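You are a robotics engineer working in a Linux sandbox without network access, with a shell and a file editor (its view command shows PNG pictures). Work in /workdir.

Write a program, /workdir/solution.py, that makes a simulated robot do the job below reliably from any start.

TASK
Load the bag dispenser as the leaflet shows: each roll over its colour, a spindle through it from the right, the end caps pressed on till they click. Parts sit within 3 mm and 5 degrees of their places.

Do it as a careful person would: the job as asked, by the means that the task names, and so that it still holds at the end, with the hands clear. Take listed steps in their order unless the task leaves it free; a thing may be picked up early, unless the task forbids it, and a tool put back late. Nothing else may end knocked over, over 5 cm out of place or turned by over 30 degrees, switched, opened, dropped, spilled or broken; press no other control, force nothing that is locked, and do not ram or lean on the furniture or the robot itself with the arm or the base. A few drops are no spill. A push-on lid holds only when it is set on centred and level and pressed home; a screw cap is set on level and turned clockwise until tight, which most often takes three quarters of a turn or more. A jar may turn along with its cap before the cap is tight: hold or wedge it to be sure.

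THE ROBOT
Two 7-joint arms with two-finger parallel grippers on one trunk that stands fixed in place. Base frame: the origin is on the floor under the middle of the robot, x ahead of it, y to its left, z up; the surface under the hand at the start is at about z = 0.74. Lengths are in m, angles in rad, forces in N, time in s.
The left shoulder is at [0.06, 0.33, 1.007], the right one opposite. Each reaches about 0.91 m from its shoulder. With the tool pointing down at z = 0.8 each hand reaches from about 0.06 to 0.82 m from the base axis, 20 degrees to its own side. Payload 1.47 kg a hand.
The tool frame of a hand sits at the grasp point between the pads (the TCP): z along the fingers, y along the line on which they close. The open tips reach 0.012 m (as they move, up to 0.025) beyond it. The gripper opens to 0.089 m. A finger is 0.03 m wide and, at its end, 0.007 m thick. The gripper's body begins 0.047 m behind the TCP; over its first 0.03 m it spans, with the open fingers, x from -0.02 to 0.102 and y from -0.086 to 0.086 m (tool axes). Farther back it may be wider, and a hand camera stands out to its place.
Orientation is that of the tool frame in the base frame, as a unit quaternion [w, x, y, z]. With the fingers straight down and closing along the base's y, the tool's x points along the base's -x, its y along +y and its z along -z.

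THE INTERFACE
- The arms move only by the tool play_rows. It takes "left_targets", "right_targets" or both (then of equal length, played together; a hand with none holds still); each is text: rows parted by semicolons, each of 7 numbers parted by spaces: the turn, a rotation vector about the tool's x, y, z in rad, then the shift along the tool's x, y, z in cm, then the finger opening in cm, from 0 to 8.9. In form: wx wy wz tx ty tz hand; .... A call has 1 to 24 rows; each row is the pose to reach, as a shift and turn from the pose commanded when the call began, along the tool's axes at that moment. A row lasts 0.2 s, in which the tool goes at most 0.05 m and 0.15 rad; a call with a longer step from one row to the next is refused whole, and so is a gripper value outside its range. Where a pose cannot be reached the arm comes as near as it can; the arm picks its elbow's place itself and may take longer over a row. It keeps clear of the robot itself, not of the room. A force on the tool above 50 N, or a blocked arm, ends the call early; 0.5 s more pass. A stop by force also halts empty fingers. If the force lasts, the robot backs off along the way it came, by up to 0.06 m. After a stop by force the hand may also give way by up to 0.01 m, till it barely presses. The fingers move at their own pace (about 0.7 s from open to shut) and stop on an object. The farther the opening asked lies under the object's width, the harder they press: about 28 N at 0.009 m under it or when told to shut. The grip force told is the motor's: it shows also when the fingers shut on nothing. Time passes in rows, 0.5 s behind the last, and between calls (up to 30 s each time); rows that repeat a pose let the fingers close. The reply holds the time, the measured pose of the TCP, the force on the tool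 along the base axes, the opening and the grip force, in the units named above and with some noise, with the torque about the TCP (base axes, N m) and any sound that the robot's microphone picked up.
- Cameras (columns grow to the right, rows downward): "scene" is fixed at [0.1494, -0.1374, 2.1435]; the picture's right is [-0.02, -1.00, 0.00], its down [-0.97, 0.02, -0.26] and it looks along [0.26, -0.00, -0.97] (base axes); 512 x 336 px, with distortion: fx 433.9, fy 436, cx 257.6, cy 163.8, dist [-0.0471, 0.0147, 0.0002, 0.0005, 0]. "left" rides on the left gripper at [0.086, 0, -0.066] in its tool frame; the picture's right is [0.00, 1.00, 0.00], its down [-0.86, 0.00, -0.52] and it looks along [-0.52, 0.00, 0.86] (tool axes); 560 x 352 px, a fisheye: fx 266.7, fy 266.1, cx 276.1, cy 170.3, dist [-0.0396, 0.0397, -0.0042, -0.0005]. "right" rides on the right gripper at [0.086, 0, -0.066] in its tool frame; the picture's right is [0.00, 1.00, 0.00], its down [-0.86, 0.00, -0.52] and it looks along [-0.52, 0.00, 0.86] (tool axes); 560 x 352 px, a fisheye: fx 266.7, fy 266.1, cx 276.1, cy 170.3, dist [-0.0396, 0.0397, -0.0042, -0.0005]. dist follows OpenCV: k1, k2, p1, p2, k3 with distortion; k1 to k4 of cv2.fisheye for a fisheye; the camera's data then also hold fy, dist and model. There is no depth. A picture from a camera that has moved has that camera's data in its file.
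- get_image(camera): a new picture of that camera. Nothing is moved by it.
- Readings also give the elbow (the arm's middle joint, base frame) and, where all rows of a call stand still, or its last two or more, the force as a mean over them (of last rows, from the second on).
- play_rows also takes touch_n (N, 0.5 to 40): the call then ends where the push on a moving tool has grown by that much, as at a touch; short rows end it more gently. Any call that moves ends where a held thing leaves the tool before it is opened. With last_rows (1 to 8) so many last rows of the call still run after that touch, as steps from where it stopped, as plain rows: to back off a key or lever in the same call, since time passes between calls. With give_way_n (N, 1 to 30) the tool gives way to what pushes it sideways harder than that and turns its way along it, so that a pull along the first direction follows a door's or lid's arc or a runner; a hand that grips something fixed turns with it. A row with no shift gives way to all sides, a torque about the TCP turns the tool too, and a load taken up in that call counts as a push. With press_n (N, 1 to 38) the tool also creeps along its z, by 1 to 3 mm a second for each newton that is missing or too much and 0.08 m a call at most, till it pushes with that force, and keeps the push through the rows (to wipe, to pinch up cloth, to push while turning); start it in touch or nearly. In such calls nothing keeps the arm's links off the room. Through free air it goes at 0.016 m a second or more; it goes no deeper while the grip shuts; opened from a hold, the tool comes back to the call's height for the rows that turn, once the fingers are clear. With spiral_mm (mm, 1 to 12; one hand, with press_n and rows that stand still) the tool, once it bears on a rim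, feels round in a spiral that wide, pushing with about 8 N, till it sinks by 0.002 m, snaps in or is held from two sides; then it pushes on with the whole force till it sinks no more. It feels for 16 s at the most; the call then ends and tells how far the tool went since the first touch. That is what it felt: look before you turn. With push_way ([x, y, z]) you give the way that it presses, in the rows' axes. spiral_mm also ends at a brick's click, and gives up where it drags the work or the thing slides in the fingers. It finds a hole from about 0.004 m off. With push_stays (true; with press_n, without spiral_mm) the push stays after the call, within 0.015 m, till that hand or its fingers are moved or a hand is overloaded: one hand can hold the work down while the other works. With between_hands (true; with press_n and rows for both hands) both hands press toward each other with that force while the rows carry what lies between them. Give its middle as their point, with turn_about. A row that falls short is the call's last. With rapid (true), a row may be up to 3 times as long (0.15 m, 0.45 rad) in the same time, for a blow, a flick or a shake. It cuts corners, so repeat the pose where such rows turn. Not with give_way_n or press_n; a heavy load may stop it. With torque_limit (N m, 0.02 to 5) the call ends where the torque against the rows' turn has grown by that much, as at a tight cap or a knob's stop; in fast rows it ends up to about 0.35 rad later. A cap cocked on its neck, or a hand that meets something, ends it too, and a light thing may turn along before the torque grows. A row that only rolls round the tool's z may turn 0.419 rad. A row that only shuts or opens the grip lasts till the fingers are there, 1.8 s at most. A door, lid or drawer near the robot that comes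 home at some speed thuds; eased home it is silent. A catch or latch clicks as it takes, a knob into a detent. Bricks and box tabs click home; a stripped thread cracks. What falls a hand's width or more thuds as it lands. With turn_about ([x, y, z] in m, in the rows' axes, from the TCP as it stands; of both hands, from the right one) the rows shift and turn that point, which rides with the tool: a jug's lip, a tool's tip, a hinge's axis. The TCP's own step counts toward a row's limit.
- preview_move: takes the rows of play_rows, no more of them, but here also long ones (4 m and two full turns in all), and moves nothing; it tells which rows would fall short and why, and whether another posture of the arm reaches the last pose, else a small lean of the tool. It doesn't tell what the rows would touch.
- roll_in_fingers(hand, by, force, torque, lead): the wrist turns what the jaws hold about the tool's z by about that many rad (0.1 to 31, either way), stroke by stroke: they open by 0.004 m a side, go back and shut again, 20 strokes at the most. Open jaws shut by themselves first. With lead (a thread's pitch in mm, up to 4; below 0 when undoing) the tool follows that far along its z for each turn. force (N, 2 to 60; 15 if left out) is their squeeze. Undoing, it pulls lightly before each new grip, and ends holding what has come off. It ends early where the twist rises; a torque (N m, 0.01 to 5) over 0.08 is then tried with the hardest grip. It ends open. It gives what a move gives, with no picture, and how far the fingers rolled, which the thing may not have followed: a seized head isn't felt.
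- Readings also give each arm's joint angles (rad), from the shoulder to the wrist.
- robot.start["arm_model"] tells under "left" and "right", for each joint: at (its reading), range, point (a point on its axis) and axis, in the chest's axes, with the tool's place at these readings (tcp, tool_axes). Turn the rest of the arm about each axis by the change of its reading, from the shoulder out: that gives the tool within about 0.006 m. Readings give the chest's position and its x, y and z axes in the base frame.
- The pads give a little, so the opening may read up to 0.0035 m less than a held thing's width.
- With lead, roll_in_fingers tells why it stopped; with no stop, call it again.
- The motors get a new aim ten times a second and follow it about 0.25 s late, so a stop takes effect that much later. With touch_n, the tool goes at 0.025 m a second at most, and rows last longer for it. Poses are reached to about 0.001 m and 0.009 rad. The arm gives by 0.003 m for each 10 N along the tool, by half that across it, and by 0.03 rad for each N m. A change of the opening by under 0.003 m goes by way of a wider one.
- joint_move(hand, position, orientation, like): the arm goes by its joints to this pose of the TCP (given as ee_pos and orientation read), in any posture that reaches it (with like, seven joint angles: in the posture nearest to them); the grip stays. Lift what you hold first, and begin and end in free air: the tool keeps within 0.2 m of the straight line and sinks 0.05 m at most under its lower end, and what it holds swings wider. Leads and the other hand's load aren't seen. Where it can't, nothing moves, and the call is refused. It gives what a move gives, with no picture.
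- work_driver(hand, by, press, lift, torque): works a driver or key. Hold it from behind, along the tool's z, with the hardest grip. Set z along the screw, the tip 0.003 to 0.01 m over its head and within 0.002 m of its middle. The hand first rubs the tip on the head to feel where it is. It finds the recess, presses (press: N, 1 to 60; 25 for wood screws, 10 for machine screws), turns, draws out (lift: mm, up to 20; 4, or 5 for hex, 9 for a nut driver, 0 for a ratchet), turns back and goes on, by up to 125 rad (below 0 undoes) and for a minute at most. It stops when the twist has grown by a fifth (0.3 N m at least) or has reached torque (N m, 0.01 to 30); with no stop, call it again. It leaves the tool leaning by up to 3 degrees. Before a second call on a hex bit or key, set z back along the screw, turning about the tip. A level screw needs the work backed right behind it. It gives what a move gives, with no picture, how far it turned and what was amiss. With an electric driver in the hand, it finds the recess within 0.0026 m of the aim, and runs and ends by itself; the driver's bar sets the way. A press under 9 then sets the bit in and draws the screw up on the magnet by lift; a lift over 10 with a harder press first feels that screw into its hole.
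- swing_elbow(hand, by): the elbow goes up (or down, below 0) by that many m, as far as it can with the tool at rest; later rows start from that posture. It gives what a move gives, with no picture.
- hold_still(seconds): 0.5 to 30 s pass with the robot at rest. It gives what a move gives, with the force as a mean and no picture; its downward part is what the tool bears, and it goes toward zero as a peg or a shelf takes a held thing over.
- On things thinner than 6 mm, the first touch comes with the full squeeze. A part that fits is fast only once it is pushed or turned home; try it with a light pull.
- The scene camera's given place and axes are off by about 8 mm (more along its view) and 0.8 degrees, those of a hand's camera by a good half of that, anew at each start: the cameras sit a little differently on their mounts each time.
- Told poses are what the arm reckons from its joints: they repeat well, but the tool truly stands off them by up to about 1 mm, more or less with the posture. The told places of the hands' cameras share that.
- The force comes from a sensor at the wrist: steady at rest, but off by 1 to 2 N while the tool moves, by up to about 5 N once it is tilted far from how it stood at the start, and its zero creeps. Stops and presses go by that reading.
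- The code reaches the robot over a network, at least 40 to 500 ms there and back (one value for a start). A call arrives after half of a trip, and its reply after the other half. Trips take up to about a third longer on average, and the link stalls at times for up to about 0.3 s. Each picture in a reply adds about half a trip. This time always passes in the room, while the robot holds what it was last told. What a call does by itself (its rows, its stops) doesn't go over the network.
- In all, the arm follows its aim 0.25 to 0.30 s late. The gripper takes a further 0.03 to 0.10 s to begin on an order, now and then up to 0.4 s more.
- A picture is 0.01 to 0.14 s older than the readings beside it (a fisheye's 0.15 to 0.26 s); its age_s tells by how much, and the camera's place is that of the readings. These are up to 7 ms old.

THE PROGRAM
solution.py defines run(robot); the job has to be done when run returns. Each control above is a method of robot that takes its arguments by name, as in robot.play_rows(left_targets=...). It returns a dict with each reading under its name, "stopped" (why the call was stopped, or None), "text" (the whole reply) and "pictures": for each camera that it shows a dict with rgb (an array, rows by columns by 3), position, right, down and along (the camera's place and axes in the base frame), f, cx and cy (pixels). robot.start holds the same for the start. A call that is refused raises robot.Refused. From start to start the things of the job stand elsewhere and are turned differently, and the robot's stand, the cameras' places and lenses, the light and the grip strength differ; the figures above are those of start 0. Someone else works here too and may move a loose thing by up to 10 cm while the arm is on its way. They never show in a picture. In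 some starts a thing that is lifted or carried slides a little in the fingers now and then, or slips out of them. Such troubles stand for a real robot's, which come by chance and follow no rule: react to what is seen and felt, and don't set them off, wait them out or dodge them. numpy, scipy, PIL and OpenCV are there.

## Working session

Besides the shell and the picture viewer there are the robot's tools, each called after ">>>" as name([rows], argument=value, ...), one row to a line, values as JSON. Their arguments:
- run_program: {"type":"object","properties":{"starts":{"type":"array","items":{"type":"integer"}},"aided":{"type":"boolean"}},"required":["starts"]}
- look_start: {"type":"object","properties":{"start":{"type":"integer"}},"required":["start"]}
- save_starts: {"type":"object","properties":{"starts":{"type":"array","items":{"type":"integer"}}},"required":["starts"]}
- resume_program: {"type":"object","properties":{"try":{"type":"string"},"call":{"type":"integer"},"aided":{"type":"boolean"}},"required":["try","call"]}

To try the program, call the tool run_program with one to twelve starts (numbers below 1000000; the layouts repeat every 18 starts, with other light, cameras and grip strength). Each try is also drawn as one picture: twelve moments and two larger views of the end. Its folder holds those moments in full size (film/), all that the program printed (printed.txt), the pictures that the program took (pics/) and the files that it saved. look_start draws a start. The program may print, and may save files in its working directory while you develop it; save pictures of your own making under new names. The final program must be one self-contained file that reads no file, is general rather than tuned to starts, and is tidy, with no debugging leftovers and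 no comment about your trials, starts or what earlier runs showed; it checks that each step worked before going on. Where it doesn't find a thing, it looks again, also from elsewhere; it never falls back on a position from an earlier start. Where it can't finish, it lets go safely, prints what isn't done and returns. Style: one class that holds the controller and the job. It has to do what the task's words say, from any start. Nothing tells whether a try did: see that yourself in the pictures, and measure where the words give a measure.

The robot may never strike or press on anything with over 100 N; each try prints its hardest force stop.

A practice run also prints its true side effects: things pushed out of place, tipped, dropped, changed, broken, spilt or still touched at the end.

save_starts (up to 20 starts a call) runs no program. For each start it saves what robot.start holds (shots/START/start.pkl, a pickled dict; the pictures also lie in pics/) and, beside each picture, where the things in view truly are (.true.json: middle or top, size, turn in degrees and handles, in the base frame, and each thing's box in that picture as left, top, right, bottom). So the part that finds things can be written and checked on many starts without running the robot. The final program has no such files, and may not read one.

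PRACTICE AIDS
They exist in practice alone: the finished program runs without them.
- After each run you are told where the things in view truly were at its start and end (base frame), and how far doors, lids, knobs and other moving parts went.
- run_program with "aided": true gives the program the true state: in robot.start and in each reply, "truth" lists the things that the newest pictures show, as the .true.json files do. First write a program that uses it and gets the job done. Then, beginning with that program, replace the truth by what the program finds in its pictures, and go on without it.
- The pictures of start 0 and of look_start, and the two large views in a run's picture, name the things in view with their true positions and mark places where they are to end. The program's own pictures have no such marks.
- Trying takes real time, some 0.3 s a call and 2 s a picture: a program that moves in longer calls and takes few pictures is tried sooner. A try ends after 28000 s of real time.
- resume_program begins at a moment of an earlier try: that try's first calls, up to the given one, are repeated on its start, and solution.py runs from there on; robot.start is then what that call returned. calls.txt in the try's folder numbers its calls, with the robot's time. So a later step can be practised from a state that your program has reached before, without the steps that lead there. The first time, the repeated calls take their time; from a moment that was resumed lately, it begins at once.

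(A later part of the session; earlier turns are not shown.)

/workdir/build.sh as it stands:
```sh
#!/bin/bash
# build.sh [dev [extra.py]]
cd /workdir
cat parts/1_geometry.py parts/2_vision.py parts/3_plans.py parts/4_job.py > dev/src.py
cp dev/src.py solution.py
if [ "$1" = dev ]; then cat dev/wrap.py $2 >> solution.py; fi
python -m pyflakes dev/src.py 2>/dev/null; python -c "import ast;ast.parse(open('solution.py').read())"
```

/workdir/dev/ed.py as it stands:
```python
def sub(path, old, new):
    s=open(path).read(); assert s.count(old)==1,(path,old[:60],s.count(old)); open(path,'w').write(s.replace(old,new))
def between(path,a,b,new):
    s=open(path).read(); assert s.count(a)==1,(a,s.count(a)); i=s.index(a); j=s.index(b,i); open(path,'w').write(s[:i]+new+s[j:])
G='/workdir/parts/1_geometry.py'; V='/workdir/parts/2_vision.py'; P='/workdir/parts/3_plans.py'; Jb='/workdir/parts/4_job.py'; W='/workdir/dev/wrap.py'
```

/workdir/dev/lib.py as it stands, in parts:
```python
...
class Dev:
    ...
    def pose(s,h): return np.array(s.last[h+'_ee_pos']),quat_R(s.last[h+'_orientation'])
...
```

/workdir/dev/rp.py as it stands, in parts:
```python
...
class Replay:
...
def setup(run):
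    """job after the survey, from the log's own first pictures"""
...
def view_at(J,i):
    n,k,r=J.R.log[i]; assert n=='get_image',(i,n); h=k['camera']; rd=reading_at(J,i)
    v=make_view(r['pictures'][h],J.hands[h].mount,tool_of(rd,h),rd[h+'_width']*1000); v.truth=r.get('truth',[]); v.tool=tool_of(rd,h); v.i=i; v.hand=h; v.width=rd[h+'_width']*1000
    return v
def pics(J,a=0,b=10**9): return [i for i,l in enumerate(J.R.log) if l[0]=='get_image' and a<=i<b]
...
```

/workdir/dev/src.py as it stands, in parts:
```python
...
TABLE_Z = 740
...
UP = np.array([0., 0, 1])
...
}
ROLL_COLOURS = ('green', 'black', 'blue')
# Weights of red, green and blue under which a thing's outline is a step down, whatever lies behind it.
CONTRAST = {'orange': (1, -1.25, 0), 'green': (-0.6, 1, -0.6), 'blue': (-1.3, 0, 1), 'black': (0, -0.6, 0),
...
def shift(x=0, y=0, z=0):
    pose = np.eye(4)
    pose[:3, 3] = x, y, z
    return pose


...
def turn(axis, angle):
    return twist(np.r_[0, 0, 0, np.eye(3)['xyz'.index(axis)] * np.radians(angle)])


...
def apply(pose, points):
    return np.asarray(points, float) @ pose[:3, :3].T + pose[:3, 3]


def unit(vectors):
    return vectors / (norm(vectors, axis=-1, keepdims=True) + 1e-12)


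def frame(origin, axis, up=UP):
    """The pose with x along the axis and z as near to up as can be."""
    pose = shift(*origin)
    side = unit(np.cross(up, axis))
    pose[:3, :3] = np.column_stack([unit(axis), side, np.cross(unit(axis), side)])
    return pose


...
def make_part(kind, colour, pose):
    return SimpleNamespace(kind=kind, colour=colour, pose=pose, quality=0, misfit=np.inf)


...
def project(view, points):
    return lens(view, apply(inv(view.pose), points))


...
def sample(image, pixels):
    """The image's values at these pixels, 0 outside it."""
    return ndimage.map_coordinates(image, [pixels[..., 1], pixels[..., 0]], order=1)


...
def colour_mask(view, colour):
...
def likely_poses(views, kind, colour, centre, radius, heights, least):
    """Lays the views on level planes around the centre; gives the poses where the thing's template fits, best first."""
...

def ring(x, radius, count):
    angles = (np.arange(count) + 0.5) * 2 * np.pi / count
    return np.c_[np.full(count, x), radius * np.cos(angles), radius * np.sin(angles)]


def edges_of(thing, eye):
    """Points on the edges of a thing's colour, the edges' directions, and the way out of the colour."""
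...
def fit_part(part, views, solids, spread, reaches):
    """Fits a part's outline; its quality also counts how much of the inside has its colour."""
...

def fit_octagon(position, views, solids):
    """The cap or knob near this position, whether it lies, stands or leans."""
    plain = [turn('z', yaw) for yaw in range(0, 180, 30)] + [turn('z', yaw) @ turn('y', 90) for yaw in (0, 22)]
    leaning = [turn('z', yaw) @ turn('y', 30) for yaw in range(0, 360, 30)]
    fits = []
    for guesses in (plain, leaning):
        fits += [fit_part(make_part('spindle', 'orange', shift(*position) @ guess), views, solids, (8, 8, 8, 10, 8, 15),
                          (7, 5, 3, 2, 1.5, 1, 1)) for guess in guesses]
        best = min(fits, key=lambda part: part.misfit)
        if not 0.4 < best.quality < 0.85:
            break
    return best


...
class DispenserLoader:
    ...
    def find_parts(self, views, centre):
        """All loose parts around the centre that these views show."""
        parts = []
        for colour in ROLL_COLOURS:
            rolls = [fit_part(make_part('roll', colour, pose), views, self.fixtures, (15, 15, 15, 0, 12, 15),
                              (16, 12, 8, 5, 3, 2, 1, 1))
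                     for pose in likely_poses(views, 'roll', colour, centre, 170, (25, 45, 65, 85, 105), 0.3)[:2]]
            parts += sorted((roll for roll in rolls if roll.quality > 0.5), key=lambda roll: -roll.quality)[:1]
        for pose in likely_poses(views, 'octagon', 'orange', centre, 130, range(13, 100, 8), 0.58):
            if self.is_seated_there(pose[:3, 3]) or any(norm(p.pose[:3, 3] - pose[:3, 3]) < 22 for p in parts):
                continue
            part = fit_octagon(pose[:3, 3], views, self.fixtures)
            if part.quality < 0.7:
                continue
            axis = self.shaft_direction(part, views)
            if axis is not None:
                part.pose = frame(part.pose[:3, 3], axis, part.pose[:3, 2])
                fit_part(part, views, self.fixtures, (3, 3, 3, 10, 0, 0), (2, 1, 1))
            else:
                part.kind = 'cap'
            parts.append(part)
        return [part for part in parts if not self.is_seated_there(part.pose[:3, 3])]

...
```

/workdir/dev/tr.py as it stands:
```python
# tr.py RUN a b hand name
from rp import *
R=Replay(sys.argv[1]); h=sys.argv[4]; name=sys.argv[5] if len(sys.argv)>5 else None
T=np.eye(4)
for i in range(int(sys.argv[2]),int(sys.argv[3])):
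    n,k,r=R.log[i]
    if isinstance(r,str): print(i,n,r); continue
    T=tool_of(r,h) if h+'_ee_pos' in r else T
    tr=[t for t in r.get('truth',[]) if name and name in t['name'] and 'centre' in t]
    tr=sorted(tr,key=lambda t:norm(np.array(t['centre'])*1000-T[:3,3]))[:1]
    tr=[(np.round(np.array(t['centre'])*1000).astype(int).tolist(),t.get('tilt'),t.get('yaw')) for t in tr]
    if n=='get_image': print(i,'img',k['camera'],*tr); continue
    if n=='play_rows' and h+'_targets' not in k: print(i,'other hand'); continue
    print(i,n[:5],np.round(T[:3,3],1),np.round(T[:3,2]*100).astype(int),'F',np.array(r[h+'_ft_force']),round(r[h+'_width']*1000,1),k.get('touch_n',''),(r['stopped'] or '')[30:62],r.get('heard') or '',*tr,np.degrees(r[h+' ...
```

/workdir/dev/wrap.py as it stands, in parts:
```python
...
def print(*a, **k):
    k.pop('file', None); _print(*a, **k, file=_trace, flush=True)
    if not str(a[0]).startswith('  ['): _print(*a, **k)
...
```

>>> run_program(starts=[72,73,74,75,76,77], aided=true)

```text
start 72: the program ran to its end; ended at 746 s after 388 calls; force stops 0; side effects: none; picture: runs/024_start72/film.png
truly, at the start (base frame, m): green bag roll middle [0.682, 0.132, 0.769], turned -15.0 degrees; spindle middle [0.395, -0.456, 0.761], turned 6.0 degrees; black bag roll middle [0.531, 0.173, 0.769], turned -15.0 degrees; spindle middle [0.455, -0.45, 0.761], turned 6.0 degrees; blue bag roll middle [0.606, 0.152, 0.769], turned -15.0 degrees; spindle middle [0.513, -0.444, 0.761], turned -174.0 degrees; end cap middle [0.483, 0.013, 0.753], turned 53.0 degrees; end cap middle [0.501, -0.081, 0.753], turned 92.0 degrees; end cap middle [0.529, 0.038, 0.753], turned 80.0 degrees; roll board middle [0.606, 0.152,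 0.744], turned -105.0 degrees; dispenser leaflet middle [0.806, -0.23, 0.873], turned -95.0 degrees
truly, at the end (base frame, m): green bag roll middle [0.483, -0.176, 0.797], turned 0.0 degrees; spindle middle [0.638, -0.181, 0.797], turned 0.0 degrees; black bag roll middle [0.56, -0.176, 0.797], turned 0.0 degrees; spindle middle [0.482, -0.181, 0.797], turned -180.0 degrees; blue bag roll middle [0.638, -0.175, 0.797], turned -179.0 degrees; spindle middle [0.56, -0.181, 0.797], turned 180.0 degrees; end cap middle [0.56, -0.086, 0.797], turned 0.0 degrees; end cap middle [0.482, -0.086, 0.797], turned 173.0 degrees; end cap middle [0.638, -0.086, 0.797], turned 180.0 degrees; yellow cloth middle [0.372, 0.585, 0.757], its own corners [[0.292, 0.613, 0.741], [0.308, 0.533, 0.741], [0.49, 0.538, 0.741], [0.344, 0.66, 0.769]], 28% lying open; spindle rest middle [0.453, -0.442, 0.752], turned -85.0 degrees; pink cloth middle [0.542, 0.588, 0.759], its own corners [[0.475, 0.647, 0.741], [0.534, 0.601, 0.741], [0.563, 0.469, 0.741], [0.502, 0.645, 0.753]], 22% lying open; squeegee strip middle [0.525, -0.615, 0.747], turned -2.0 degrees; hair comb middle [0.525, -0.66, 0.754], turned 2.0 degrees; front castor middle [0.652, -0.609, 0.747], turned 3.0 degrees; front castor middle [0.65, -0.657, 0.747], turned -5.0 degrees
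plan {'roll': [2, 0.20539177885557897], 'spindle': [2, 0.8124067884964119], 'cap': [1, 0.5178782868380623]}
dropping roll at [644.5  74.7 817.1] call 107
Trying again: the roll slipped out of the left hand.
dropping spindle at [ 637.3 -456.2  860.1] call 225
Trying again: the spindle slipped out of the right hand.
dropping cap at [518.1  -6.3 840.2] call 307
Trying again: the cap slipped out of the left hand.
The dispenser is loaded.
calls 389 pictures 108 cpu 66

start 73: the program ran to its end; ended at 705 s after 387 calls; force stops 0; side effects: none; picture: runs/024_start73/film.png
truly, at the start (base frame, m): green bag roll middle [0.563, 0.253, 0.769], turned 13.0 degrees; spindle middle [0.432, -0.356, 0.761], turned 12.0 degrees; black bag roll middle [0.411, 0.218, 0.769], turned 13.0 degrees; spindle middle [0.491, -0.344, 0.761], turned 12.0 degrees; blue bag roll middle [0.487, 0.236, 0.769], turned 13.0 degrees; spindle middle [0.548, -0.332, 0.761], turned -168.0 degrees; end cap middle [0.392, 0.008, 0.753], turned 70.0 degrees; end cap middle [0.601, 0.04, 0.753], turned 90.0 degrees; end cap middle [0.539, 0.093, 0.753], turned 111.0 degrees; roll board middle [0.487, 0.236, 0.744], turned -77.0 degrees; dispenser leaflet middle [0.823, 0.006, 0.873], turned -85.0 degrees; spindle rest middle [0.489, -0.336, 0.752], turned -78.0 degrees; pink cloth middle [0.542, 0.688, 0.759], its own corners [[0.475, 0.747, 0.741], [0.534, 0.701, 0.741], [0.563, 0.569, 0.741], [0.502, 0.745, 0.753]], 22% lying open; yellow cloth middle [0.372, 0.685, 0.757], its own corners [[0.292, 0.713, 0.741], [0.308, 0.633, 0.741], [0.49, 0.638, 0.741], [0.344, 0.76, 0.769]], 28% lying open; cloth tray middle [0.735, 0.62, 0.757], turned -90.0 degrees
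truly, at the end (base frame, m): green bag roll middle [0.482, -0.076, 0.797], turned 0.0 degrees; spindle middle [0.639, -0.081, 0.797], turned 0.0 degrees; black bag roll middle [0.561, -0.076, 0.797], turned 0.0 degrees; spindle middle [0.483, -0.081, 0.797], turned 0.0 degrees; blue bag roll middle [0.638, -0.076, 0.797], turned -180.0 degrees; spindle middle [0.561, -0.081, 0.797], turned 0.0 degrees; end cap middle [0.482, 0.014, 0.797], turned 0.0 degrees; end cap middle [0.561, 0.014, 0.797], turned 0.0 degrees; end cap middle [0.638, 0.014, 0.797], turned 1.0 degrees; hair comb middle [0.525, -0.56, 0.754], turned 2.0 degrees; squeegee strip middle [0.525, -0.515, 0.747], turned -2.0 degrees; yellow cloth middle [0.372, 0.685, 0.757], its own corners [[0.292, 0.713, 0.741], [0.308, 0.633, 0.741], [0.49, 0.638, 0.741], [0.344, 0.76, 0.769]], 28% lying open; spindle rest middle [0.488, -0.336, 0.752], turned -78.0 degrees; pink cloth middle [0.542, 0.688, 0.759], its own corners [[0.475, 0.747, 0.741], [0.534, 0.701, 0.741], [0.563, 0.569, 0.741], [0.502, 0.745, 0.753]], 22% lying open; sole plate middle [0.565, -0.676, 0.747], turned -180.0 degrees; front castor middle [0.652, -0.509, 0.747], turned 3.0 degrees
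plan {'roll': [2, 0.6369583343679105], 'spindle': [1, 0.2201931281493092], 'cap': [2, 0.16965218102184032]}
dropping roll at [510.   43.2 862. ] call 109
Trying again: the roll slipped out of the left hand.
dropping spindle at [ 568.4 -429.4  817.8] call 195
Trying again: the spindle slipped out of the right hand.
dropping cap at [543.2 141.5 805.1] call 335
Trying again: the cap slipped out of the left hand.
The dispenser is loaded.
calls 388 pictures 106 cpu 64

start 74: the program ran to its end; ended at 650 s after 415 calls; force stops 0; side effects: none; picture: runs/024_start74/film.png
truly, at the start (base frame, m): green bag roll middle [0.673, 0.102, 0.769], turned -8.0 degrees; spindle middle [0.394, -0.406, 0.761], turned -18.0 degrees; black bag roll middle [0.518, 0.124, 0.769], turned -8.0 degrees; spindle middle [0.451, -0.424, 0.761], turned -18.0 degrees; blue bag roll middle [0.596, 0.113, 0.769], turned -8.0 degrees; spindle middle [0.507, -0.442, 0.761], turned 162.0 degrees; end cap middle [0.405, -0.021, 0.753], turned 79.0 degrees; end cap middle [0.503, -0.045, 0.753], turned 56.0 degrees; end cap middle [0.599, -0.004, 0.753], turned 113.0 degrees; roll board middle [0.596, 0.113, 0.744], turned -98.0 degrees; spindle rest middle [0.453, -0.417, 0.752], turned -108.0 degrees
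truly, at the end (base frame, m): green bag roll middle [0.482, -0.175, 0.797], turned 180.0 degrees; spindle middle [0.639, -0.18, 0.797], turned 180.0 degrees; black bag roll middle [0.56, -0.176, 0.797], turned 180.0 degrees; spindle middle [0.56, -0.18, 0.797], turned 0.0 degrees; blue bag roll middle [0.638, -0.175, 0.797], turned 179.0 degrees; spindle middle [0.483, -0.18, 0.797], turned 0.0 degrees; end cap middle [0.639, -0.086, 0.797], turned 1.0 degrees; end cap middle [0.483, -0.086, 0.797], turned 179.0 degrees; end cap middle [0.56, -0.086, 0.797], turned 180.0 degrees; yellow cloth middle [0.372, 0.586, 0.757], its own corners [[0.291, 0.613, 0.741], [0.308, 0.533, 0.741], [0.489, 0.538, 0.741], [0.344, 0.66, 0.769]], 28% lying open; spindle rest middle [0.453, -0.417, 0.752], turned -107.0 degrees; pink cloth middle [0.542, 0.588, 0.759], its own corners [[0.475, 0.647, 0.741], [0.534, 0.601, 0.741], [0.563, 0.47, 0.741], [0.502, 0.645, 0.753]], 22% lying open; squeegee strip middle [0.525, -0.615, 0.747], turned -2.0 degrees; hair comb middle [0.525, -0.66, 0.754], turned 2.0 degrees; front castor middle [0.652, -0.609, 0.747], turned 3.0 degrees; front castor middle [0.65, -0.657, 0.747], turned -5.0 degrees
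plan {'roll': [1, 0.11748150080119316], 'spindle': [1, 0.2872126911764816], 'cap': [1, 0.10372882025726204]}
dropping roll at [518.6 127.5 816.4] call 74
Trying again: the roll slipped out of the left hand.
dropping spindle at [ 423.8 -520.7  859.6] call 195
Trying again: the spindle slipped out of the right hand.
dropping cap at [593.2   6.5 805.4] call 306
Trying again: the cap slipped out of the left hand.
The dispenser is loaded.
calls 416 pictures 110 cpu 65

start 75: the program ran to its end; ended at 1321 s after 654 calls; force stops 1, the hardest at 50 N; side effects: none; picture: runs/024_start75/film.png
truly, at the start (base frame, m): green bag roll middle [0.742, 0.145, 0.769], turned 2.0 degrees; spindle middle [0.549, -0.412, 0.761], turned -36.0 degrees; black bag roll middle [0.586, 0.138, 0.769], turned 2.0 degrees; spindle middle [0.598, -0.448, 0.761], turned -36.0 degrees; blue bag roll middle [0.664, 0.141, 0.769], turned 2.0 degrees; spindle middle [0.645, -0.482, 0.761], turned 144.0 degrees; end cap middle [0.432, -0.038, 0.753], turned 100.0 degrees; end cap middle [0.563, 0.037, 0.753], turned 54.0 degrees; end cap middle [0.692, -0.011, 0.753], turned 76.0 degrees; roll board middle [0.664, 0.141, 0.744], turned -88.0 degrees; yellow cloth middle [0.372, 0.585, 0.757], its own corners [[0.292, 0.613, 0.741], [0.308, 0.533, 0.741], [0.49, 0.538, 0.741], [0.344, 0.66, 0.769]], 28% lying open; pink cloth middle [0.542, 0.588, 0.759], its own corners [[0.475, 0.647, 0.741], [0.534, 0.601, 0.741], [0.563, 0.469, 0.741], [0.502, 0.645, 0.753]], 22% lying open; spindle rest middle [0.602, -0.441, 0.752], turned -126.0 degrees; dispenser leaflet middle [0.85, -0.18, 0.873], turned -88.0 degrees
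truly, at the end (base frame, m): green bag roll middle [0.483, -0.176, 0.797], turned 0.0 degrees; spindle middle [0.638, -0.181, 0.797], turned 180.0 degrees; black bag roll middle [0.56, -0.176, 0.797], turned 0.0 degrees; spindle middle [0.481, -0.181, 0.797], turned -180.0 degrees; blue bag roll middle [0.639, -0.176, 0.797], turned 0.0 degrees; spindle middle [0.561, -0.181, 0.797], turned 0.0 degrees; end cap middle [0.481, -0.086, 0.797], turned 0.0 degrees; end cap middle [0.638, -0.086, 0.797], turned 180.0 degrees; end cap middle [0.561, -0.086, 0.797], turned 0.0 degrees; yellow cloth middle [0.372, 0.585, 0.757], its own corners [[0.292, 0.613, 0.741], [0.308, 0.533, 0.741], [0.49, 0.538, 0.741], [0.344, 0.66, 0.769]], 28% lying open; pink cloth middle [0.542, 0.588, 0.759], its own corners [[0.475, 0.647, 0.741], [0.534, 0.601, 0.741], [0.563, 0.469, 0.741], [0.502, 0.645, 0.753]], 22% lying open; squeegee strip middle [0.525, -0.615, 0.747], turned -2.0 degrees; hair comb middle [0.525, -0.66, 0.754], turned 2.0 degrees; spindle rest middle [0.6, -0.439, 0.752], turned -125.0 degrees; front castor middle [0.652, -0.609, 0.747], turned 3.0 degrees; front castor middle [0.65, -0.657, 0.747], turned -5.0 degrees
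plan {'roll': [0, 0.7360724256933584], 'spindle': [2, 0.3510727953394912], 'cap': [0, 0.7538182309506118]}
dropping roll at [643.8 -89.9 871. ] call 40
Trying again: the roll slipped out of the left hand.
No roll was found that can be taken.
Trying again: the left hand did not get there: stopped in row 13 (left hand): the force on the tool passed its limit at 50 N (the readings are from after the stop); the commanded pose is now the measured one.
dropping spindle at [ 517.2 -489.1  859.9] call 472
Trying again: the spindle slipped out of the right hand.
dropping cap at [480.6 -52.6 839.6] call 527
Trying again: the cap slipped out of the left hand.
The dispenser is loaded.
calls 655 pictures 223 cpu 180

start 76: the program ran to its end; ended at 777 s after 417 calls; force stops 0; side effects: none; picture: runs/024_start76/film.png
truly, at the start (base frame, m): green bag roll middle [0.699, 0.094, 0.769], turned -23.0 degrees; spindle middle [0.43, -0.439, 0.761], turned -8.0 degrees; black bag roll middle [0.555, 0.154, 0.769], turned -23.0 degrees; spindle middle [0.489, -0.447, 0.761], turned -8.0 degrees; blue bag roll middle [0.627, 0.124, 0.769], turned -23.0 degrees; spindle middle [0.547, -0.455, 0.761], turned 172.0 degrees; end cap middle [0.56, -0.017, 0.753], turned 99.0 degrees; end cap middle [0.668, -0.06, 0.753], turned 92.0 degrees; end cap middle [0.715, -0.011, 0.753], turned 121.0 degrees; roll board middle [0.627, 0.124, 0.744], turned -113.0 degrees; spindle rest middle [0.489, -0.44, 0.752], turned -98.0 degrees
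truly, at the end (base frame, m): green bag roll middle [0.532, -0.176, 0.797], turned -180.0 degrees; spindle middle [0.688, -0.18, 0.797], turned 0.0 degrees; black bag roll middle [0.611, -0.175, 0.797], turned 0.0 degrees; spindle middle [0.611, -0.18, 0.797], turned 0.0 degrees; blue bag roll middle [0.688, -0.175, 0.797], turned -180.0 degrees; spindle middle [0.533, -0.18, 0.797], turned 0.0 degrees; end cap middle [0.533, -0.086, 0.797], turned 1.0 degrees; end cap middle [0.611, -0.086, 0.797], turned 1.0 degrees; end cap middle [0.688, -0.086, 0.797], turned 180.0 degrees; yellow cloth middle [0.422, 0.586, 0.757], its own corners [[0.341, 0.613, 0.741], [0.358, 0.533, 0.741], [0.539, 0.538, 0.741], [0.394, 0.66, 0.769]], 28% lying open; spindle rest middle [0.488, -0.44, 0.752], turned -98.0 degrees; pink cloth middle [0.592, 0.588, 0.759], its own corners [[0.525, 0.647, 0.741], [0.584, 0.601, 0.741], [0.613, 0.47, 0.741], [0.552, 0.645, 0.753]], 22% lying open; squeegee strip middle [0.575, -0.615, 0.747], turned -2.0 degrees; hair comb middle [0.575, -0.66, 0.754], turned 2.0 degrees; front castor middle [0.702, -0.609, 0.747], turned 3.0 degrees; front castor middle [0.7, -0.657, 0.747], turned -5.0 degrees
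plan {'roll': [1, 0.48358852040591815], 'spindle': [0, 0.1780576766614036], 'cap': [1, 0.2495773026974099]}
dropping roll at [588.3 -29.4 823.3] call 77
Trying again: the roll slipped out of the left hand.
dropping spindle at [ 530.6 -554.3  818.8] call 166
Trying again: the spindle slipped out of the right hand.
dropping cap at [480.4   3.1 805.9] call 305
Trying again: the cap slipped out of the left hand.
The dispenser is loaded.
calls 418 pictures 113 cpu 79

start 77: the program ran to its end; ended at 746 s after 424 calls; force stops 0; side effects: none; picture: runs/024_start77/film.png
truly, at the start (base frame, m): green bag roll middle [0.626, 0.168, 0.769], turned 12.0 degrees; spindle middle [0.442, -0.39, 0.761], turned -1.0 degrees; black bag roll middle [0.473, 0.134, 0.769], turned 12.0 degrees; spindle middle [0.502, -0.391, 0.761], turned -1.0 degrees; blue bag roll middle [0.549, 0.151, 0.769], turned 12.0 degrees; spindle middle [0.561, -0.392, 0.761], turned 179.0 degrees; end cap middle [0.546, -0.037, 0.753], turned 67.0 degrees; end cap middle [0.621, -0.007, 0.753], turned 56.0 degrees; end cap middle [0.72, -0.004, 0.753], turned 75.0 degrees; roll board middle [0.549, 0.151, 0.744], turned -77.0 degrees
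truly, at the end (base frame, m): green bag roll middle [0.532, -0.175, 0.797], turned 0.0 degrees; spindle middle [0.688, -0.18, 0.797], turned -180.0 degrees; black bag roll middle [0.611, -0.175, 0.797], turned -180.0 degrees; spindle middle [0.61, -0.18, 0.797], turned 180.0 degrees; blue bag roll middle [0.69, -0.175, 0.797], turned 0.0 degrees; spindle middle [0.533, -0.18, 0.797], turned 0.0 degrees; end cap middle [0.533, -0.086, 0.797], turned 0.0 degrees; end cap middle [0.61, -0.086, 0.797], turned 0.0 degrees; end cap middle [0.688, -0.086, 0.797], turned 180.0 degrees; yellow cloth middle [0.422, 0.586, 0.757], its own corners [[0.341, 0.613, 0.741], [0.358, 0.533, 0.741], [0.539, 0.538, 0.741], [0.394, 0.66, 0.769]], 28% lying open; spindle rest middle [0.501, -0.383, 0.752], turned -91.0 degrees; pink cloth middle [0.592, 0.588, 0.759], its own corners [[0.525, 0.647, 0.741], [0.584, 0.601, 0.741], [0.613, 0.47, 0.741], [0.552, 0.645, 0.753]], 22% lying open; squeegee strip middle [0.575, -0.615, 0.747], turned -2.0 degrees; hair comb middle [0.575, -0.66, 0.754], turned 2.0 degrees; front castor middle [0.702, -0.609, 0.747], turned 3.0 degrees; front castor middle [0.7, -0.657, 0.747], turned -5.0 degrees
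plan {'roll': [1, 0.20595863426117855], 'spindle': [1, 0.43101354205726905], 'cap': [1, 0.3157350332390586]}
Trying again: the roll slipped out of the left hand.
dropping roll at [566.8  84.8 829.2] call 52
Trying again: the roll slipped out of the left hand.
dropping spindle at [ 538.4 -478.9  860. ] call 208
Trying again: the spindle slipped out of the right hand.
dropping cap at [628.7   3.2 839.1] call 324
Trying again: the cap slipped out of the left hand.
The dispenser is loaded.
calls 425 pictures 112 cpu 101
```

```bash
cd /workdir/dev && python - <<'EOF'
from rp import *
import glob
for run in sorted(glob.glob('/workdir/runs/02[34]_*')):
    R=Replay(run.split('/')[-1]); last={}
    for n,k,r in R.log[-30:]:
        if isinstance(r,str): continue
        for t in r.get('truth',[]):
            if t['name']=='end cap': last[round(t['centre'][0]*20)]=(t.get('tilt'),t.get('yaw'),t.get('size'))
    print(run[-12:],last)
EOF
python sm.py 024_start75; python sm.py 024_start75 'inspect|best_grasp|take|set_down|!!' | sed -n 1,45p | cut -c1-180
```

```text
023_start106 {10: (90, 0.0, [0.026, 0.026, 0.02]), 13: (90, 0.0, [0.026, 0.026, 0.02]), 11: (90, 0.0, [0.026, 0.026, 0.02])}
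023_start126 {11: (90, -180.0, [0.026, 0.026, 0.02]), 10: (90, 180.0, [0.026, 0.026, 0.02]), 13: (90, 180.0, [0.026, 0.026, 0.02])}
/023_start67 {12: (90, 0.0, [0.026, 0.026, 0.02]), 14: (90, 180.0, [0.026, 0.026, 0.02]), 11: (90, 6.0, [0.026, 0.026, 0.02])}
/024_start72 {11: (90, 0.0, [0.026, 0.026, 0.02]), 10: (90, 173.0, [0.026, 0.026, 0.02]), 13: (90, 180.0, [0.026, 0.026, 0.02])}
/024_start73 {10: (90, 0.0, [0.026, 0.026, 0.02]), 11: (90, 0.0, [0.026, 0.026, 0.02]), 13: (90, 1.0, [0.026, 0.026, 0.02])}
/024_start74 {13: (90, 1.0, [0.026, 0.026, 0.02]), 10: (90, 179.0, [0.026, 0.026, 0.02]), 11: (90, 180.0, [0.026, 0.026, 0.02])}
/024_start75 {10: (90, 0.0, [0.026, 0.026, 0.02]), 13: (90, 180.0, [0.026, 0.026, 0.02]), 11: (90, 0.0, [0.026, 0.026, 0.02])}
/024_start76 {11: (90, 1.0, [0.026, 0.026, 0.02]), 12: (90, 1.0, [0.026, 0.026, 0.02]), 14: (90, 180.0, [0.026, 0.026, 0.02])}
/024_start77 {11: (90, 0.0, [0.026, 0.026, 0.02]), 12: (90, 0.0, [0.026, 0.026, 0.02]), 14: (90, 180.0, [0.026, 0.026, 0.02])}
== 024_start75
    plan {'roll': [0, 0.7360724256933584], 'spindle': [2, 0.3510727953394912], 'cap': [0, 0.7538182309506118]}
    dropping roll at [643.8 -89.9 871. ] call 40
    Trying again: the roll slipped out of the left hand.
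    No roll was found that can be taken.
    Trying again: the left hand did not get there: stopped in row 13 (left hand): the force on the tool passed its limit at 50 N (the readings are from after the stop); the commanded pose is now the measu
    dropping spindle at [ 517.2 -489.1  859.9] call 472
    Trying again: the spindle slipped out of the right hand.
    dropping cap at [480.6 -52.6 839.6] call 527
    Trying again: the cap slipped out of the left hand.
    The dispenser is loaded.
    calls 655 pictures 223 cpu 180
    rol@27:? ? ? ? ? ? ? ? ? ? ? ? ? ? ? ? ? ? ? ? ? ? ? ? ? | rol@268:bed | rol@303:set bed | rol@358:bed | spi@395:A 148 -2 | spi@426:A 149 -1 | spi@457:A 149 0 | cap@511: | cap@558:set | cap@607: |   swings 4
== 024_start75
  [29-34] inspect ['roll', 'blue'] [662.7 141.2 770.5] axis [-4.2 99.9  1.1] q 0.92 | err [-1.3  0.2  1.5] yaw 0.4 tilt 90 (2.7s)
  [34-34] best_grasp ['left', 'roll'] cost 3.4 grip [-0.  -0.  12.4] axis [ 86.6   0.  -50. ] z [  2.1 -49.  -87.1] y [99.9  4.2 -0. ] (3.0s)
  [34-39] take ['left', 'roll']  (0.1s)
  [44-51] inspect ['roll', 'blue']  (3.4s)
  [51-57] inspect ['roll', 'blue']  (3.8s)
  [57-64] inspect ['roll', 'blue']  (5.9s)
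  [66-73] inspect ['roll', 'blue']  (3.9s)
  [77-84] inspect ['roll', 'blue']  (2.1s)
  [84-90] inspect ['roll', 'blue']  (3.7s)
  [94-100] inspect ['roll', 'blue']  (5.0s)
  [100-106] inspect ['roll', 'blue']  (5.0s)
  [108-115] inspect ['roll', 'blue']  (4.1s)
  [115-121] inspect ['roll', 'blue']  (5.4s)
  [121-127] inspect ['roll', 'blue']  (5.1s)
  [152-158] inspect ['roll', 'blue']  (2.3s)
  [158-164] inspect ['roll', 'blue']  (3.7s)
  [164-170] inspect ['roll', 'blue']  (5.0s)
  [172-178] inspect ['roll', 'blue']  (5.0s)
  [178-184] inspect ['roll', 'blue']  (3.6s)
  [186-192] inspect ['roll', 'blue']  (4.9s)
  [192-198] inspect ['roll', 'blue']  (5.3s)
  [198-204] inspect ['roll', 'blue']  (3.1s)
  [206-212] inspect ['roll', 'blue']  (1.9s)
  [212-218] inspect ['roll', 'blue']  (5.4s)
  [220-226] inspect ['roll', 'blue']  (3.8s)
  [226-232] inspect ['roll', 'blue']  (4.6s)
  [236-242] inspect ['roll', 'blue']  (2.0s)
  [242-248] inspect ['roll', 'blue']  (5.7s)
No roll was found that can be taken.
  [271-276] inspect ['roll', 'black'] [584.4 137.5 768.9] axis [-3.7 99.9  0.6] q 0.84 | err [-1.6 -0.5 -0.1] yaw 0.1 tilt 90 (1.7s)
  [276-276] best_grasp ['left', 'roll'] cost 1.0 grip [-0.   0.   7.4] axis [-98.5   0.  -17.4] z [  0.6 -16.8 -98.6] y [-99.9  -3.7   0. ] (0.1s)
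  [276-281] take ['left', 'roll']  (0.1s)
  [305-309] inspect ['roll', 'green'] [739.6 143.7 770. ] axis [-3.7 99.9 -0.6] q 0.94 | err [-1.4 -0.3  1. ] yaw 0.1 tilt 90 (1.0s)
  [309-309] best_grasp ['left', 'roll'] cost 1.4 grip [-0.   0.   7.4] axis [-98.5   0.  -17.4] z [  0.7 -17.9 -98.4] y [-99.9  -3.7   0. ] (0.1s)
  [309-314] take ['left', 'roll']  (0.0s)
  [315-324] set_down ['left']  (0.3s)
  [326-330] inspect ['roll', 'green'] [428.3 125.3 765. ] axis [ -0.7 100.   -0.8] q 0.99 | err [-1.7 -0.7  1. ] yaw 0.4 tilt 90 (2.2s)
  [330-330] best_grasp ['left', 'roll'] cost 0.2 grip [-0.   0.   7.4] axis [-100.    0.    0.] z [   0.    -0.8 -100. ] y [-100.    -0.7    0. ] (0.0s)
  [330-336] take ['left', 'roll']  (0.1s)
  [360-364] inspect ['roll', 'blue'] [693.1 -18.2 765.7] axis [-62.5  78.1   0.8] q 0.96 | err [-1.9 -0.2  1.7] yaw 0.7 tilt 90 (1.8s)
  [364-364] best_grasp ['left', 'roll'] cost 3.6 grip [-0.   0.  12.4] axis [-76.6   0.  -64.3] z [ 39.8 -49.7 -77.1] y [-78.1 -62.5   0. ] (0.8s)
  [364-369] take ['left', 'roll']  (0.1s)
  [398-404] inspect ['spindle', 'orange'] [ 549.6 -515.8  761.7] axis [58.1 81.4  2.6] q 0.90 | err [0.6 0.9 2.9] yaw 0.5 tilt 90 (5.8s)
  [404-404] best_grasp ['right', 'spindle'] cost 1.6 grip [-10.   0.  20.] axis [-94.    0.   34.2] z [ 14.1  34.9 -92.6] y [-81.2  57.6   9.4] (0.1s)
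```

```bash
cd /workdir/dev && python tr.py 024_start75 40 52 left blue | cut -c1-170; python tr.py 024_start75 312 320 left blue | cut -c1-190; python rp.py 024_start75 44 52 1 t
```

```text
40 play_ [643.6 -90.2 871.4] [  0 -50 -87] F [-0.1  0.3  0.5] 61.6    ([634, -8, 814], 164, 89.0) 
41 play_ [643.5 -90.1 871.4] [  0 -50 -87] F [0.1 0.5 0.1] 0.0    ([644, -27, 810], 180, 91.0) 
42 play_ [621.9  11.3 998.5] [ 21 -15 -97] F [0.3 0.4 0.2] 88.9    ([644, -27, 810], 180, 91.0) 
43 img left ([644, -27, 810], 180, 91.0)
44 play_ [621.7 -38.9 973.2] [ 21 -15 -97] F [0.  0.5 0.6] 88.9    ([644, -27, 810], 180, 91.0) 
45 img left ([644, -27, 810], 180, 91.0)
46 play_ [577.2  32.3 921.9] [ 37 -53 -76] F [0.4 0.6 0.5] 88.9    ([644, -27, 810], 180, 91.0) 
47 img left ([644, -27, 810], 180, 91.0)
48 play_ [614.1 -78.1 977. ] [ 19 -11 -98] F [0.3 0.2 0.3] 88.9    ([644, -27, 810], 180, 91.0) 
49 play_ [614.7 -83.3 979.1] [ 21 -15 -97] F [0.2 0.  0.4] 88.9    ([644, -27, 810], 180, 91.0) 
50 img left ([644, -27, 810], 180, 91.0)
51 play_ [656.8 -46.3 979. ] [ 22 -14 -97] F [ 0.  -0.1  0.2] 88.9    ([644, -27, 810], 180, 91.0) 
312 play_ [739.1 145.2 777.4] [  1 -18 -98] F [ 0.7  1.1 -0.5] 64.0 5   ([644, -27, 810], 180, 91.0) 
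313 play_ [739.4 145.2 777.6] [  1 -18 -98] F [0.  1.1 1.8] 46.9    ([644, -27, 810], 180, 91.0) 
314 play_ [576.7 -53.1 883.9] [  3 -16 -99] F [ 1.8  0.7 -2.5] 47.3   the force on the tool passed it  ([645, -31, 800], 124, 147.0) 
315 play_ [380.3 511.  999.9] [   0    1 -100] F [ 0.8  0.8 -1.5] 47.3    ([695, -18, 764], 90, 38.0) 
316 other hand
317 img right ([695, -18, 764], 90, 38.0)
318 other hand
319 play_ [428.7  76.2 821.1] [  0 -17 -99] F [ 0.2  0.6 -2. ] 47.3    ([695, -18, 764], 90, 38.0) 
```

View /workdir/v/a.png

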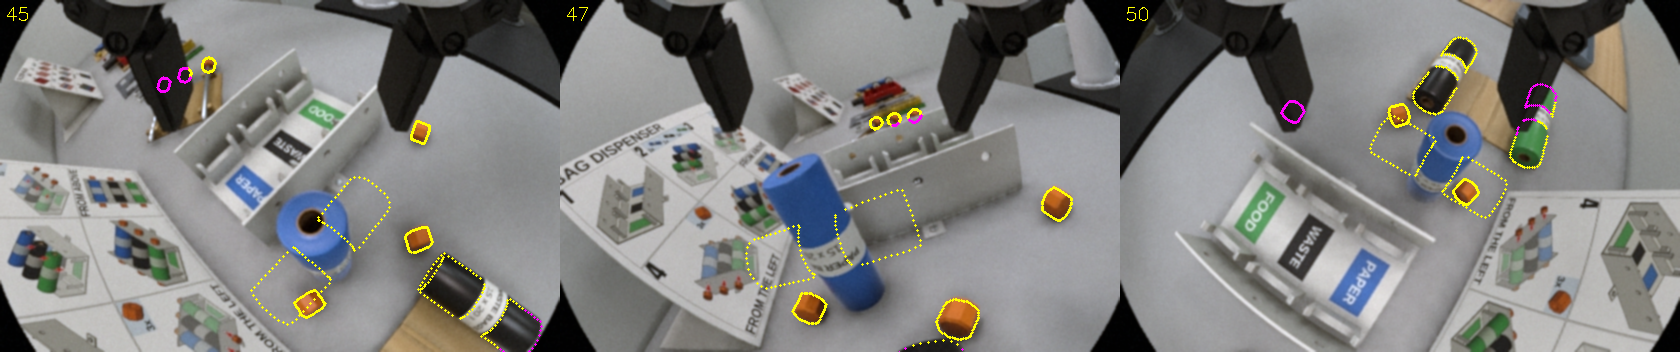

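```bash
cd /workdir/dev && cat > e52.py <<'EOF'
from ed import *
sub(V, '''def ring(x, radius, count):''', '''def propped_roll(views, colour, centre):
    """The pose, in a list if there is any, in which a roll that stands or leans with one end on the table fits best."""
    steps = np.arange(-128, 129, 8)
    middles = np.array([(x, y, TABLE_Z) for x in steps + centre[0] for y in steps + centre[1]])
    inside = [(x, y, 0) for x in (-60, -35, 35, 60) for y in (-14, 14)]
    outside = [(x, y, 0) for x in (-50, 50) for y in (-34, 34)] + [(0, -10, 0), (0, 10, 0), (-100, 0, 0), (100, 0, 0)]
    best, least = [], 0.5
    for pitch, yaw in [(89, 0), *itertools.product((30, 45, 60, 75), range(0, 360, 20))]:
        axis = (turn('z', yaw) @ turn('y', -pitch))[:3, 0]
        lift = UP * (70 * axis[2] + 23 * norm(axis[:2]))
        scores = 0
        for view in views:
            points = apply(frame(lift, axis, view.pose[:3, 3] - centre), inside + outside)
            shown = sample(colour_mask(view, colour), project(view, middles[:, None] + points))
            scores += (shown[:, :len(inside)].mean(1) - shown[:, len(inside):].mean(1)) / len(views)
        if scores.max() > least:
            best, least = [frame(middles[scores.argmax()] + lift, axis)], scores.max()
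    return best


def ring(x, radius, count):''')
EOF
python e52.py; cd ..; ./build.sh dev dev/inject.py; cd dev; cat > t50.py <<'EOF'
from rp import *
J=setup('024_start75')
I=pics(J,44,130); print(I)
for a in range(0,len(I)-2,2):
    V=[view_at(J,i) for i in I[a:a+2]]
    c=np.array([644,-27,770.])+np.random.default_rng(a).normal(0,30,3)*(1,1,0)
    for col in ROLL_COLOURS:
        t=time.time(); P=propped_roll(V,col,c); t=time.time()-t
        for p in P:
            r=fit_part(make_part('roll',col,p),V,J.fixtures,(15,15,15,0,12,15),(16,12,8,5,3,2,1,1))
            print([v.i for v in V],col,p[:3,3].round(),p[:3,0],'->',r.pose[:3,3].round(),r.pose[:3,0],'q %.2f t %.1f'%(r.quality,t))
EOF
python t50.py
```

```text
[45, 47, 50, 52, 54, 56, 58, 60, 63, 65, 67, 69, 72, 74, 76, 78, 81, 83, 85, 87, 89, 91, 93, 95, 97, 99, 101, 103, 105, 107, 109, 111, 114, 116, 118, 120, 122, 124, 126, 128]
[45, 47] blue [640. -23. 810.] [0.02 0.   1.  ] -> [643. -28. 811.] [-0.  0.  1.] q 0.91 t 0.2
[50, 52] black [ 578. -163.  814.] [ 0.24 -0.09  0.97] -> [ 572. -164.  802.] [ 0.31 -0.03  0.95] q 0.23 t 0.2
[50, 52] blue [626.   5. 795.] [ 0.43 -0.75  0.5 ] -> [622.   2. 779.] [ 0.4  -0.66  0.63] q 0.22 t 0.2
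[54, 56] black [584.  48. 806.] [-0.12 -0.7   0.71] -> [590.  41. 802.] [ 0.06 -0.82  0.57] q 0.12 t 0.2
[54, 56] blue [640.  -8. 814.] [-0.13  0.22  0.97] -> [642. -28. 811.] [0. 0. 1.] q 0.93 t 0.2
[58, 60] black [596. 106. 814.] [0.2  0.17 0.97] -> [597.  98. 809.] [0.23 0.29 0.93] q 0.20 t 0.3
[58, 60] blue [652. -14. 814.] [-0.13 -0.22  0.97] -> [642. -29. 810.] [-0.01  0.01  1.  ] q 0.96 t 0.3
[63, 65] black [592.  61. 806.] [ 0.12 -0.7   0.71] -> [593.  81. 774.] [ 0.06 -0.61  0.79] q 0.49 t 0.3
[63, 65] blue [640. -43. 810.] [0.02 0.   1.  ] -> [642. -29. 812.] [-0.   -0.01  1.  ] q 0.93 t 0.3
[67, 69] black [587.  63. 806.] [ 0.12 -0.7   0.71] -> [589.  57. 807.] [ 0.06 -0.83  0.56] q 0.22 t 0.2
[67, 69] blue [667.  -1. 806.] [-0.54 -0.45  0.71] -> [667.  -9. 803.] [-0.44 -0.33  0.83] q 0.13 t 0.2
[72, 74] black [588. 132. 795.] [0.15 0.85 0.5 ] -> [584. 137. 769.] [-0.04  1.   -0.  ] q 0.79 t 0.3
[72, 74] blue [644. -28. 812.] [-0.25 -0.43  0.87] -> [648. -20. 815.] [-0.09 -0.13  0.99] q 0.69 t 0.2
[76, 78] black [609.  72. 812.] [ 0.38 -0.32  0.87] -> [602.  72. 811.] [ 0.36 -0.26  0.9 ] q 0.23 t 0.2
[76, 78] blue [649.  -8. 814.] [-0.04 -0.25  0.97] -> [642. -29. 810.] [0.01 0.   1.  ] q 0.91 t 0.3
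[81, 83] green [714. 120. 795.] [-0.66  0.56  0.5 ] -> [738. 144. 774.] [-0.11  0.99  0.1 ] q 0.51 t 0.2
[81, 83] black [578. 120. 795.] [-0.15  0.85  0.5 ] -> [579. 127. 795.] [-0.12  0.84  0.53] q 0.22 t 0.3
[81, 83] blue [626. -32. 810.] [0.02 0.   1.  ] -> [642. -28. 811.] [-0.01 -0.    1.  ] q 0.96 t 0.3
[85, 87] blue [639. -21. 810.] [0.02 0.   1.  ] -> [642. -28. 811.] [-0.01  0.    1.  ] q 0.90 t 0.3
[89, 91] green [721. 129. 806.] [-0.35  0.61  0.71] -> [732. 136. 795.] [-0.22  0.81  0.55] q 0.33 t 0.3
[89, 91] black [601.  97. 812.] [0.5  0.   0.87] -> [608.  90. 802.] [0.39 0.03 0.92] q 0.24 t 0.3
[89, 91] blue [649. -23. 814.] [0.26 0.   0.97] -> [642. -28. 811.] [-0.01 -0.    1.  ] q 0.95 t 0.3
[93, 95] blue [634. -39. 810.] [0.02 0.   1.  ] -> [641. -29. 813.] [-0.01 -0.01  1.  ] q 0.95 t 0.3
[97, 99] black [597.  71. 812.] [ 0.25 -0.43  0.87] -> [592.  88. 801.] [ 0.16 -0.52  0.84] q 0.06 t 0.3
[97, 99] blue [637. -17. 812.] [ 0.09 -0.49  0.87] -> [643. -29. 811.] [-0.01  0.    1.  ] q 0.97 t 0.3
[101, 103] black [ 586. -158.  812.] [0.38 0.32 0.87] -> [ 590. -162.  811.] [0.36 0.35 0.87] q 0.05 t 0.3
[101, 103] blue [642.   2. 806.] [-0.12 -0.7   0.71] -> [645.   1. 826.] [-0.06 -0.58  0.81] q 0.18 t 0.3
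[105, 107] green [712.  89. 795.] [-0.66 -0.56  0.5 ] -> [728.  91. 781.] [-0.68 -0.49  0.54] q 0.38 t 0.2
[105, 107] black [576. 105. 814.] [0.13 0.22 0.97] -> [584. 106. 803.] [0.17 0.16 0.97] q 0.20 t 0.2
[105, 107] blue [632. -31. 810.] [0.02 0.   1.  ] -> [642. -28. 811.] [-0.01 -0.    1.  ] q 0.96 t 0.2
[109, 111] green [707. 123. 795.] [-0.66  0.56  0.5 ] -> [739. 143. 770.] [-0.03  1.   -0.  ] q 0.83 t 0.2
[109, 111] black [579. 123. 795.] [-0.15  0.85  0.5 ] -> [584. 132. 782.] [-0.07  0.81  0.58] q 0.24 t 0.2
[109, 111] blue [635. -29. 810.] [0.02 0.   1.  ] -> [641. -28. 811.] [-0.01 -0.    1.  ] q 0.94 t 0.2
[114, 116] black [591. 124. 795.] [0.15 0.85 0.5 ] -> [584. 137. 769.] [-0.05  1.   -0.01] q 0.90 t 0.2
[114, 116] blue [623. -68. 795.] [0.43 0.75 0.5 ] -> [618. -59. 786.] [0.39 0.51 0.76] q 0.71 t 0.2
[118, 120] blue [635. -25. 810.] [0.02 0.   1.  ] -> [642. -28. 811.] [-0. -0.  1.] q 0.93 t 0.2
[122, 124] black [595.  84. 812.] [0.09 0.49 0.87] -> [595. 101. 803.] [0.17 0.44 0.88] q 0.13 t 0.2
[122, 124] blue [587. -36. 795.] [0.87 0.   0.5 ] -> [603. -40. 795.] [0.68 0.19 0.71] q 0.15 t 0.2
```

```bash
cd /workdir/dev && cat > e53.py <<'EOF'
from ed import *
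between(V, '''def propped_roll(views''', '''def ring(x, radius''', '')
sub(V, '''def fit_octagon(position''', '''def propped_poses(views, colour, centre):
    """The poses around the centre in which a roll may stand or lean with one end on the table, best first."""
    steps = np.arange(-120, 121, 10)
    shifts = np.array([(x, y, 0) for x in steps for y in steps])
    found = []
    for pitch, yaw in [(89, 0), *itertools.product((30, 45, 60, 75), range(0, 360, 20))]:
        axis = (turn('z', yaw) @ turn('y', -pitch))[:3, 0]
        pose = frame((*centre[:2], TABLE_Z + 70 * axis[2] + 23 * norm(axis[:2])), axis)
        scores = 0
        for view in views:
            eye = apply(inv(pose), view.pose[:3, 3])
            points, directions, outward = (values[::3] for values in edges_of(make_part('roll', colour, pose), eye))
            across = unit(np.cross(directions, points - eye))
            across *= np.sign((across * outward).sum(1, keepdims=True))
            for side in (1, -1):
                pixels = project(view, shifts[:, None] + apply(pose, points - 8 * side * across))
                scores += side * sample(colour_mask(view, colour), pixels).mean(1) / len(views)
        found.append((scores.max(), shift(*shifts[scores.argmax()]) @ pose))
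    return [pose for score, pose in sorted(found, key=lambda option: -option[0]) if score > 0.4]


def find_roll(views, colour, centre, solids):
    """The roll of this colour around the centre, whether it lies, leans or stands; None if there is none."""
    def best_fit(poses, least):
        fits = [fit_part(make_part('roll', colour, pose), views, solids, (15, 15, 15, 0, 12, 15),
                         (16, 12, 8, 5, 3, 2, 1, 1)) for pose in poses]
        return max((fit for fit in fits if fit.quality > least), key=lambda fit: fit.quality, default=None)

    roll = best_fit(likely_poses(views, 'roll', colour, centre, 170, (25, 45, 65, 85, 105), 0.3)[:2], 0.5)
    if roll and roll.quality > 0.75:
        return roll
    return best_fit(propped_poses(views, colour, centre)[:3], 0.75) or roll


def fit_octagon(position''')
between(Jb, '''        parts = []
        for colour in ROLL_COLOURS:''', '''        for pose in likely_poses(views, 'octagon', 'orange', centre, 130''', '''        rolls = [find_roll(views, colour, centre, self.fixtures)
                 for slot, colour in self.colours.items() if ('roll', slot) not in self.seated]
        parts = [roll for roll in rolls if roll]
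''')
sub(G, '''ROLL_COLOURS = ('green', 'black', 'blue')
''', '')
EOF
python e53.py; cd ..; grep -n ROLL_COLOURS parts/*; ./build.sh dev dev/inject.py; cd dev; cat > t50.py <<'EOF'
from rp import *
J=setup('024_start75')
I=pics(J,44,130)
for a in range(0,len(I)-2,2):
    V=[view_at(J,i) for i in I[a:a+2]]
    c=np.array([644,-27,770.])+np.random.default_rng(a).normal(0,30,3)*(1,1,0)
    out=[]
    for col in ('green','black','blue'):
        t=time.time(); r=find_roll(V,col,c,J.fixtures); t=time.time()-t
        out.append(f'{col} '+(f'{r.pose[:3,3].round()} {r.pose[2,0]:.2f} q{r.quality:.2f}' if r else '-')+f' {t:.1f}s')
    print([v.i for v in V],*out,sep=' | ')
EOF
python t50.py
```

```text
[45, 47] | green - 0.6s | black - 0.7s | blue [642. -28. 811.] 1.00 q0.92 0.9s
[50, 52] | green [740. 143. 770.] -0.00 q0.98 0.2s | black [585. 136. 771.] -0.01 q0.97 0.2s | blue - 0.8s
[54, 56] | green - 0.6s | black [585. 137. 770.] 0.00 q0.83 0.2s | blue [642. -28. 811.] 1.00 q0.94 0.8s
[58, 60] | green - 0.7s | black [584. 137. 769.] -0.01 q0.88 0.2s | blue [642. -29. 810.] 1.00 q0.98 0.9s
[63, 65] | green - 0.8s | black [584. 135. 771.] -0.01 q0.95 0.2s | blue [642. -29. 812.] 1.00 q0.93 0.9s
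[67, 69] | green - 0.8s | black [584. 137. 770.] -0.01 q0.88 0.2s | blue [642. -28. 811.] 1.00 q0.93 0.9s
[72, 74] | green - 0.6s | black [584. 137. 769.] -0.00 q0.81 0.2s | blue [642. -29. 810.] 1.00 q0.97 0.9s
[76, 78] | green - 0.7s | black - 0.8s | blue [642. -29. 810.] 1.00 q0.92 1.0s
[81, 83] | green [740. 144. 770.] -0.00 q0.98 0.3s | black [584. 137. 770.] -0.01 q0.82 0.2s | blue [642. -28. 811.] 1.00 q0.96 0.9s
[85, 87] | green - 0.7s | black - 0.8s | blue [642. -28. 811.] 1.00 q0.91 0.9s
[89, 91] | green [740. 144. 769.] -0.00 q0.99 0.2s | black [584. 138. 769.] -0.00 q0.85 0.2s | blue [642. -28. 811.] 1.00 q0.95 0.9s
[93, 95] | green - 0.8s | black - 0.8s | blue [641. -28. 812.] 1.00 q0.96 0.9s
[97, 99] | green [740. 143. 771.] 0.00 q0.97 0.2s | black [584. 137. 770.] -0.01 q0.87 0.2s | blue [643. -29. 811.] 1.00 q0.98 0.9s
[101, 103] | green - 0.7s | black - 0.8s | blue - 0.9s
[105, 107] | green [741. 144. 769.] -0.00 q0.86 0.2s | black [584. 137. 770.] -0.01 q0.74 1.0s | blue [642. -28. 811.] 1.00 q0.96 0.9s
[109, 111] | green [739. 143. 770.] -0.01 q0.84 0.2s | black [584. 137. 770.] -0.01 q0.88 0.2s | blue [641. -28. 811.] 1.00 q0.95 0.9s
[114, 116] | green - 0.7s | black [584. 137. 769.] -0.01 q0.90 0.2s | blue [639. -40. 812.] 0.98 q0.80 0.9s
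[118, 120] | green - 0.8s | black - 0.9s | blue [642. -28. 811.] 1.00 q0.93 1.0s
[122, 124] | green - 0.9s | black [584. 137. 770.] -0.00 q0.76 0.2s | blue - 0.9s
```

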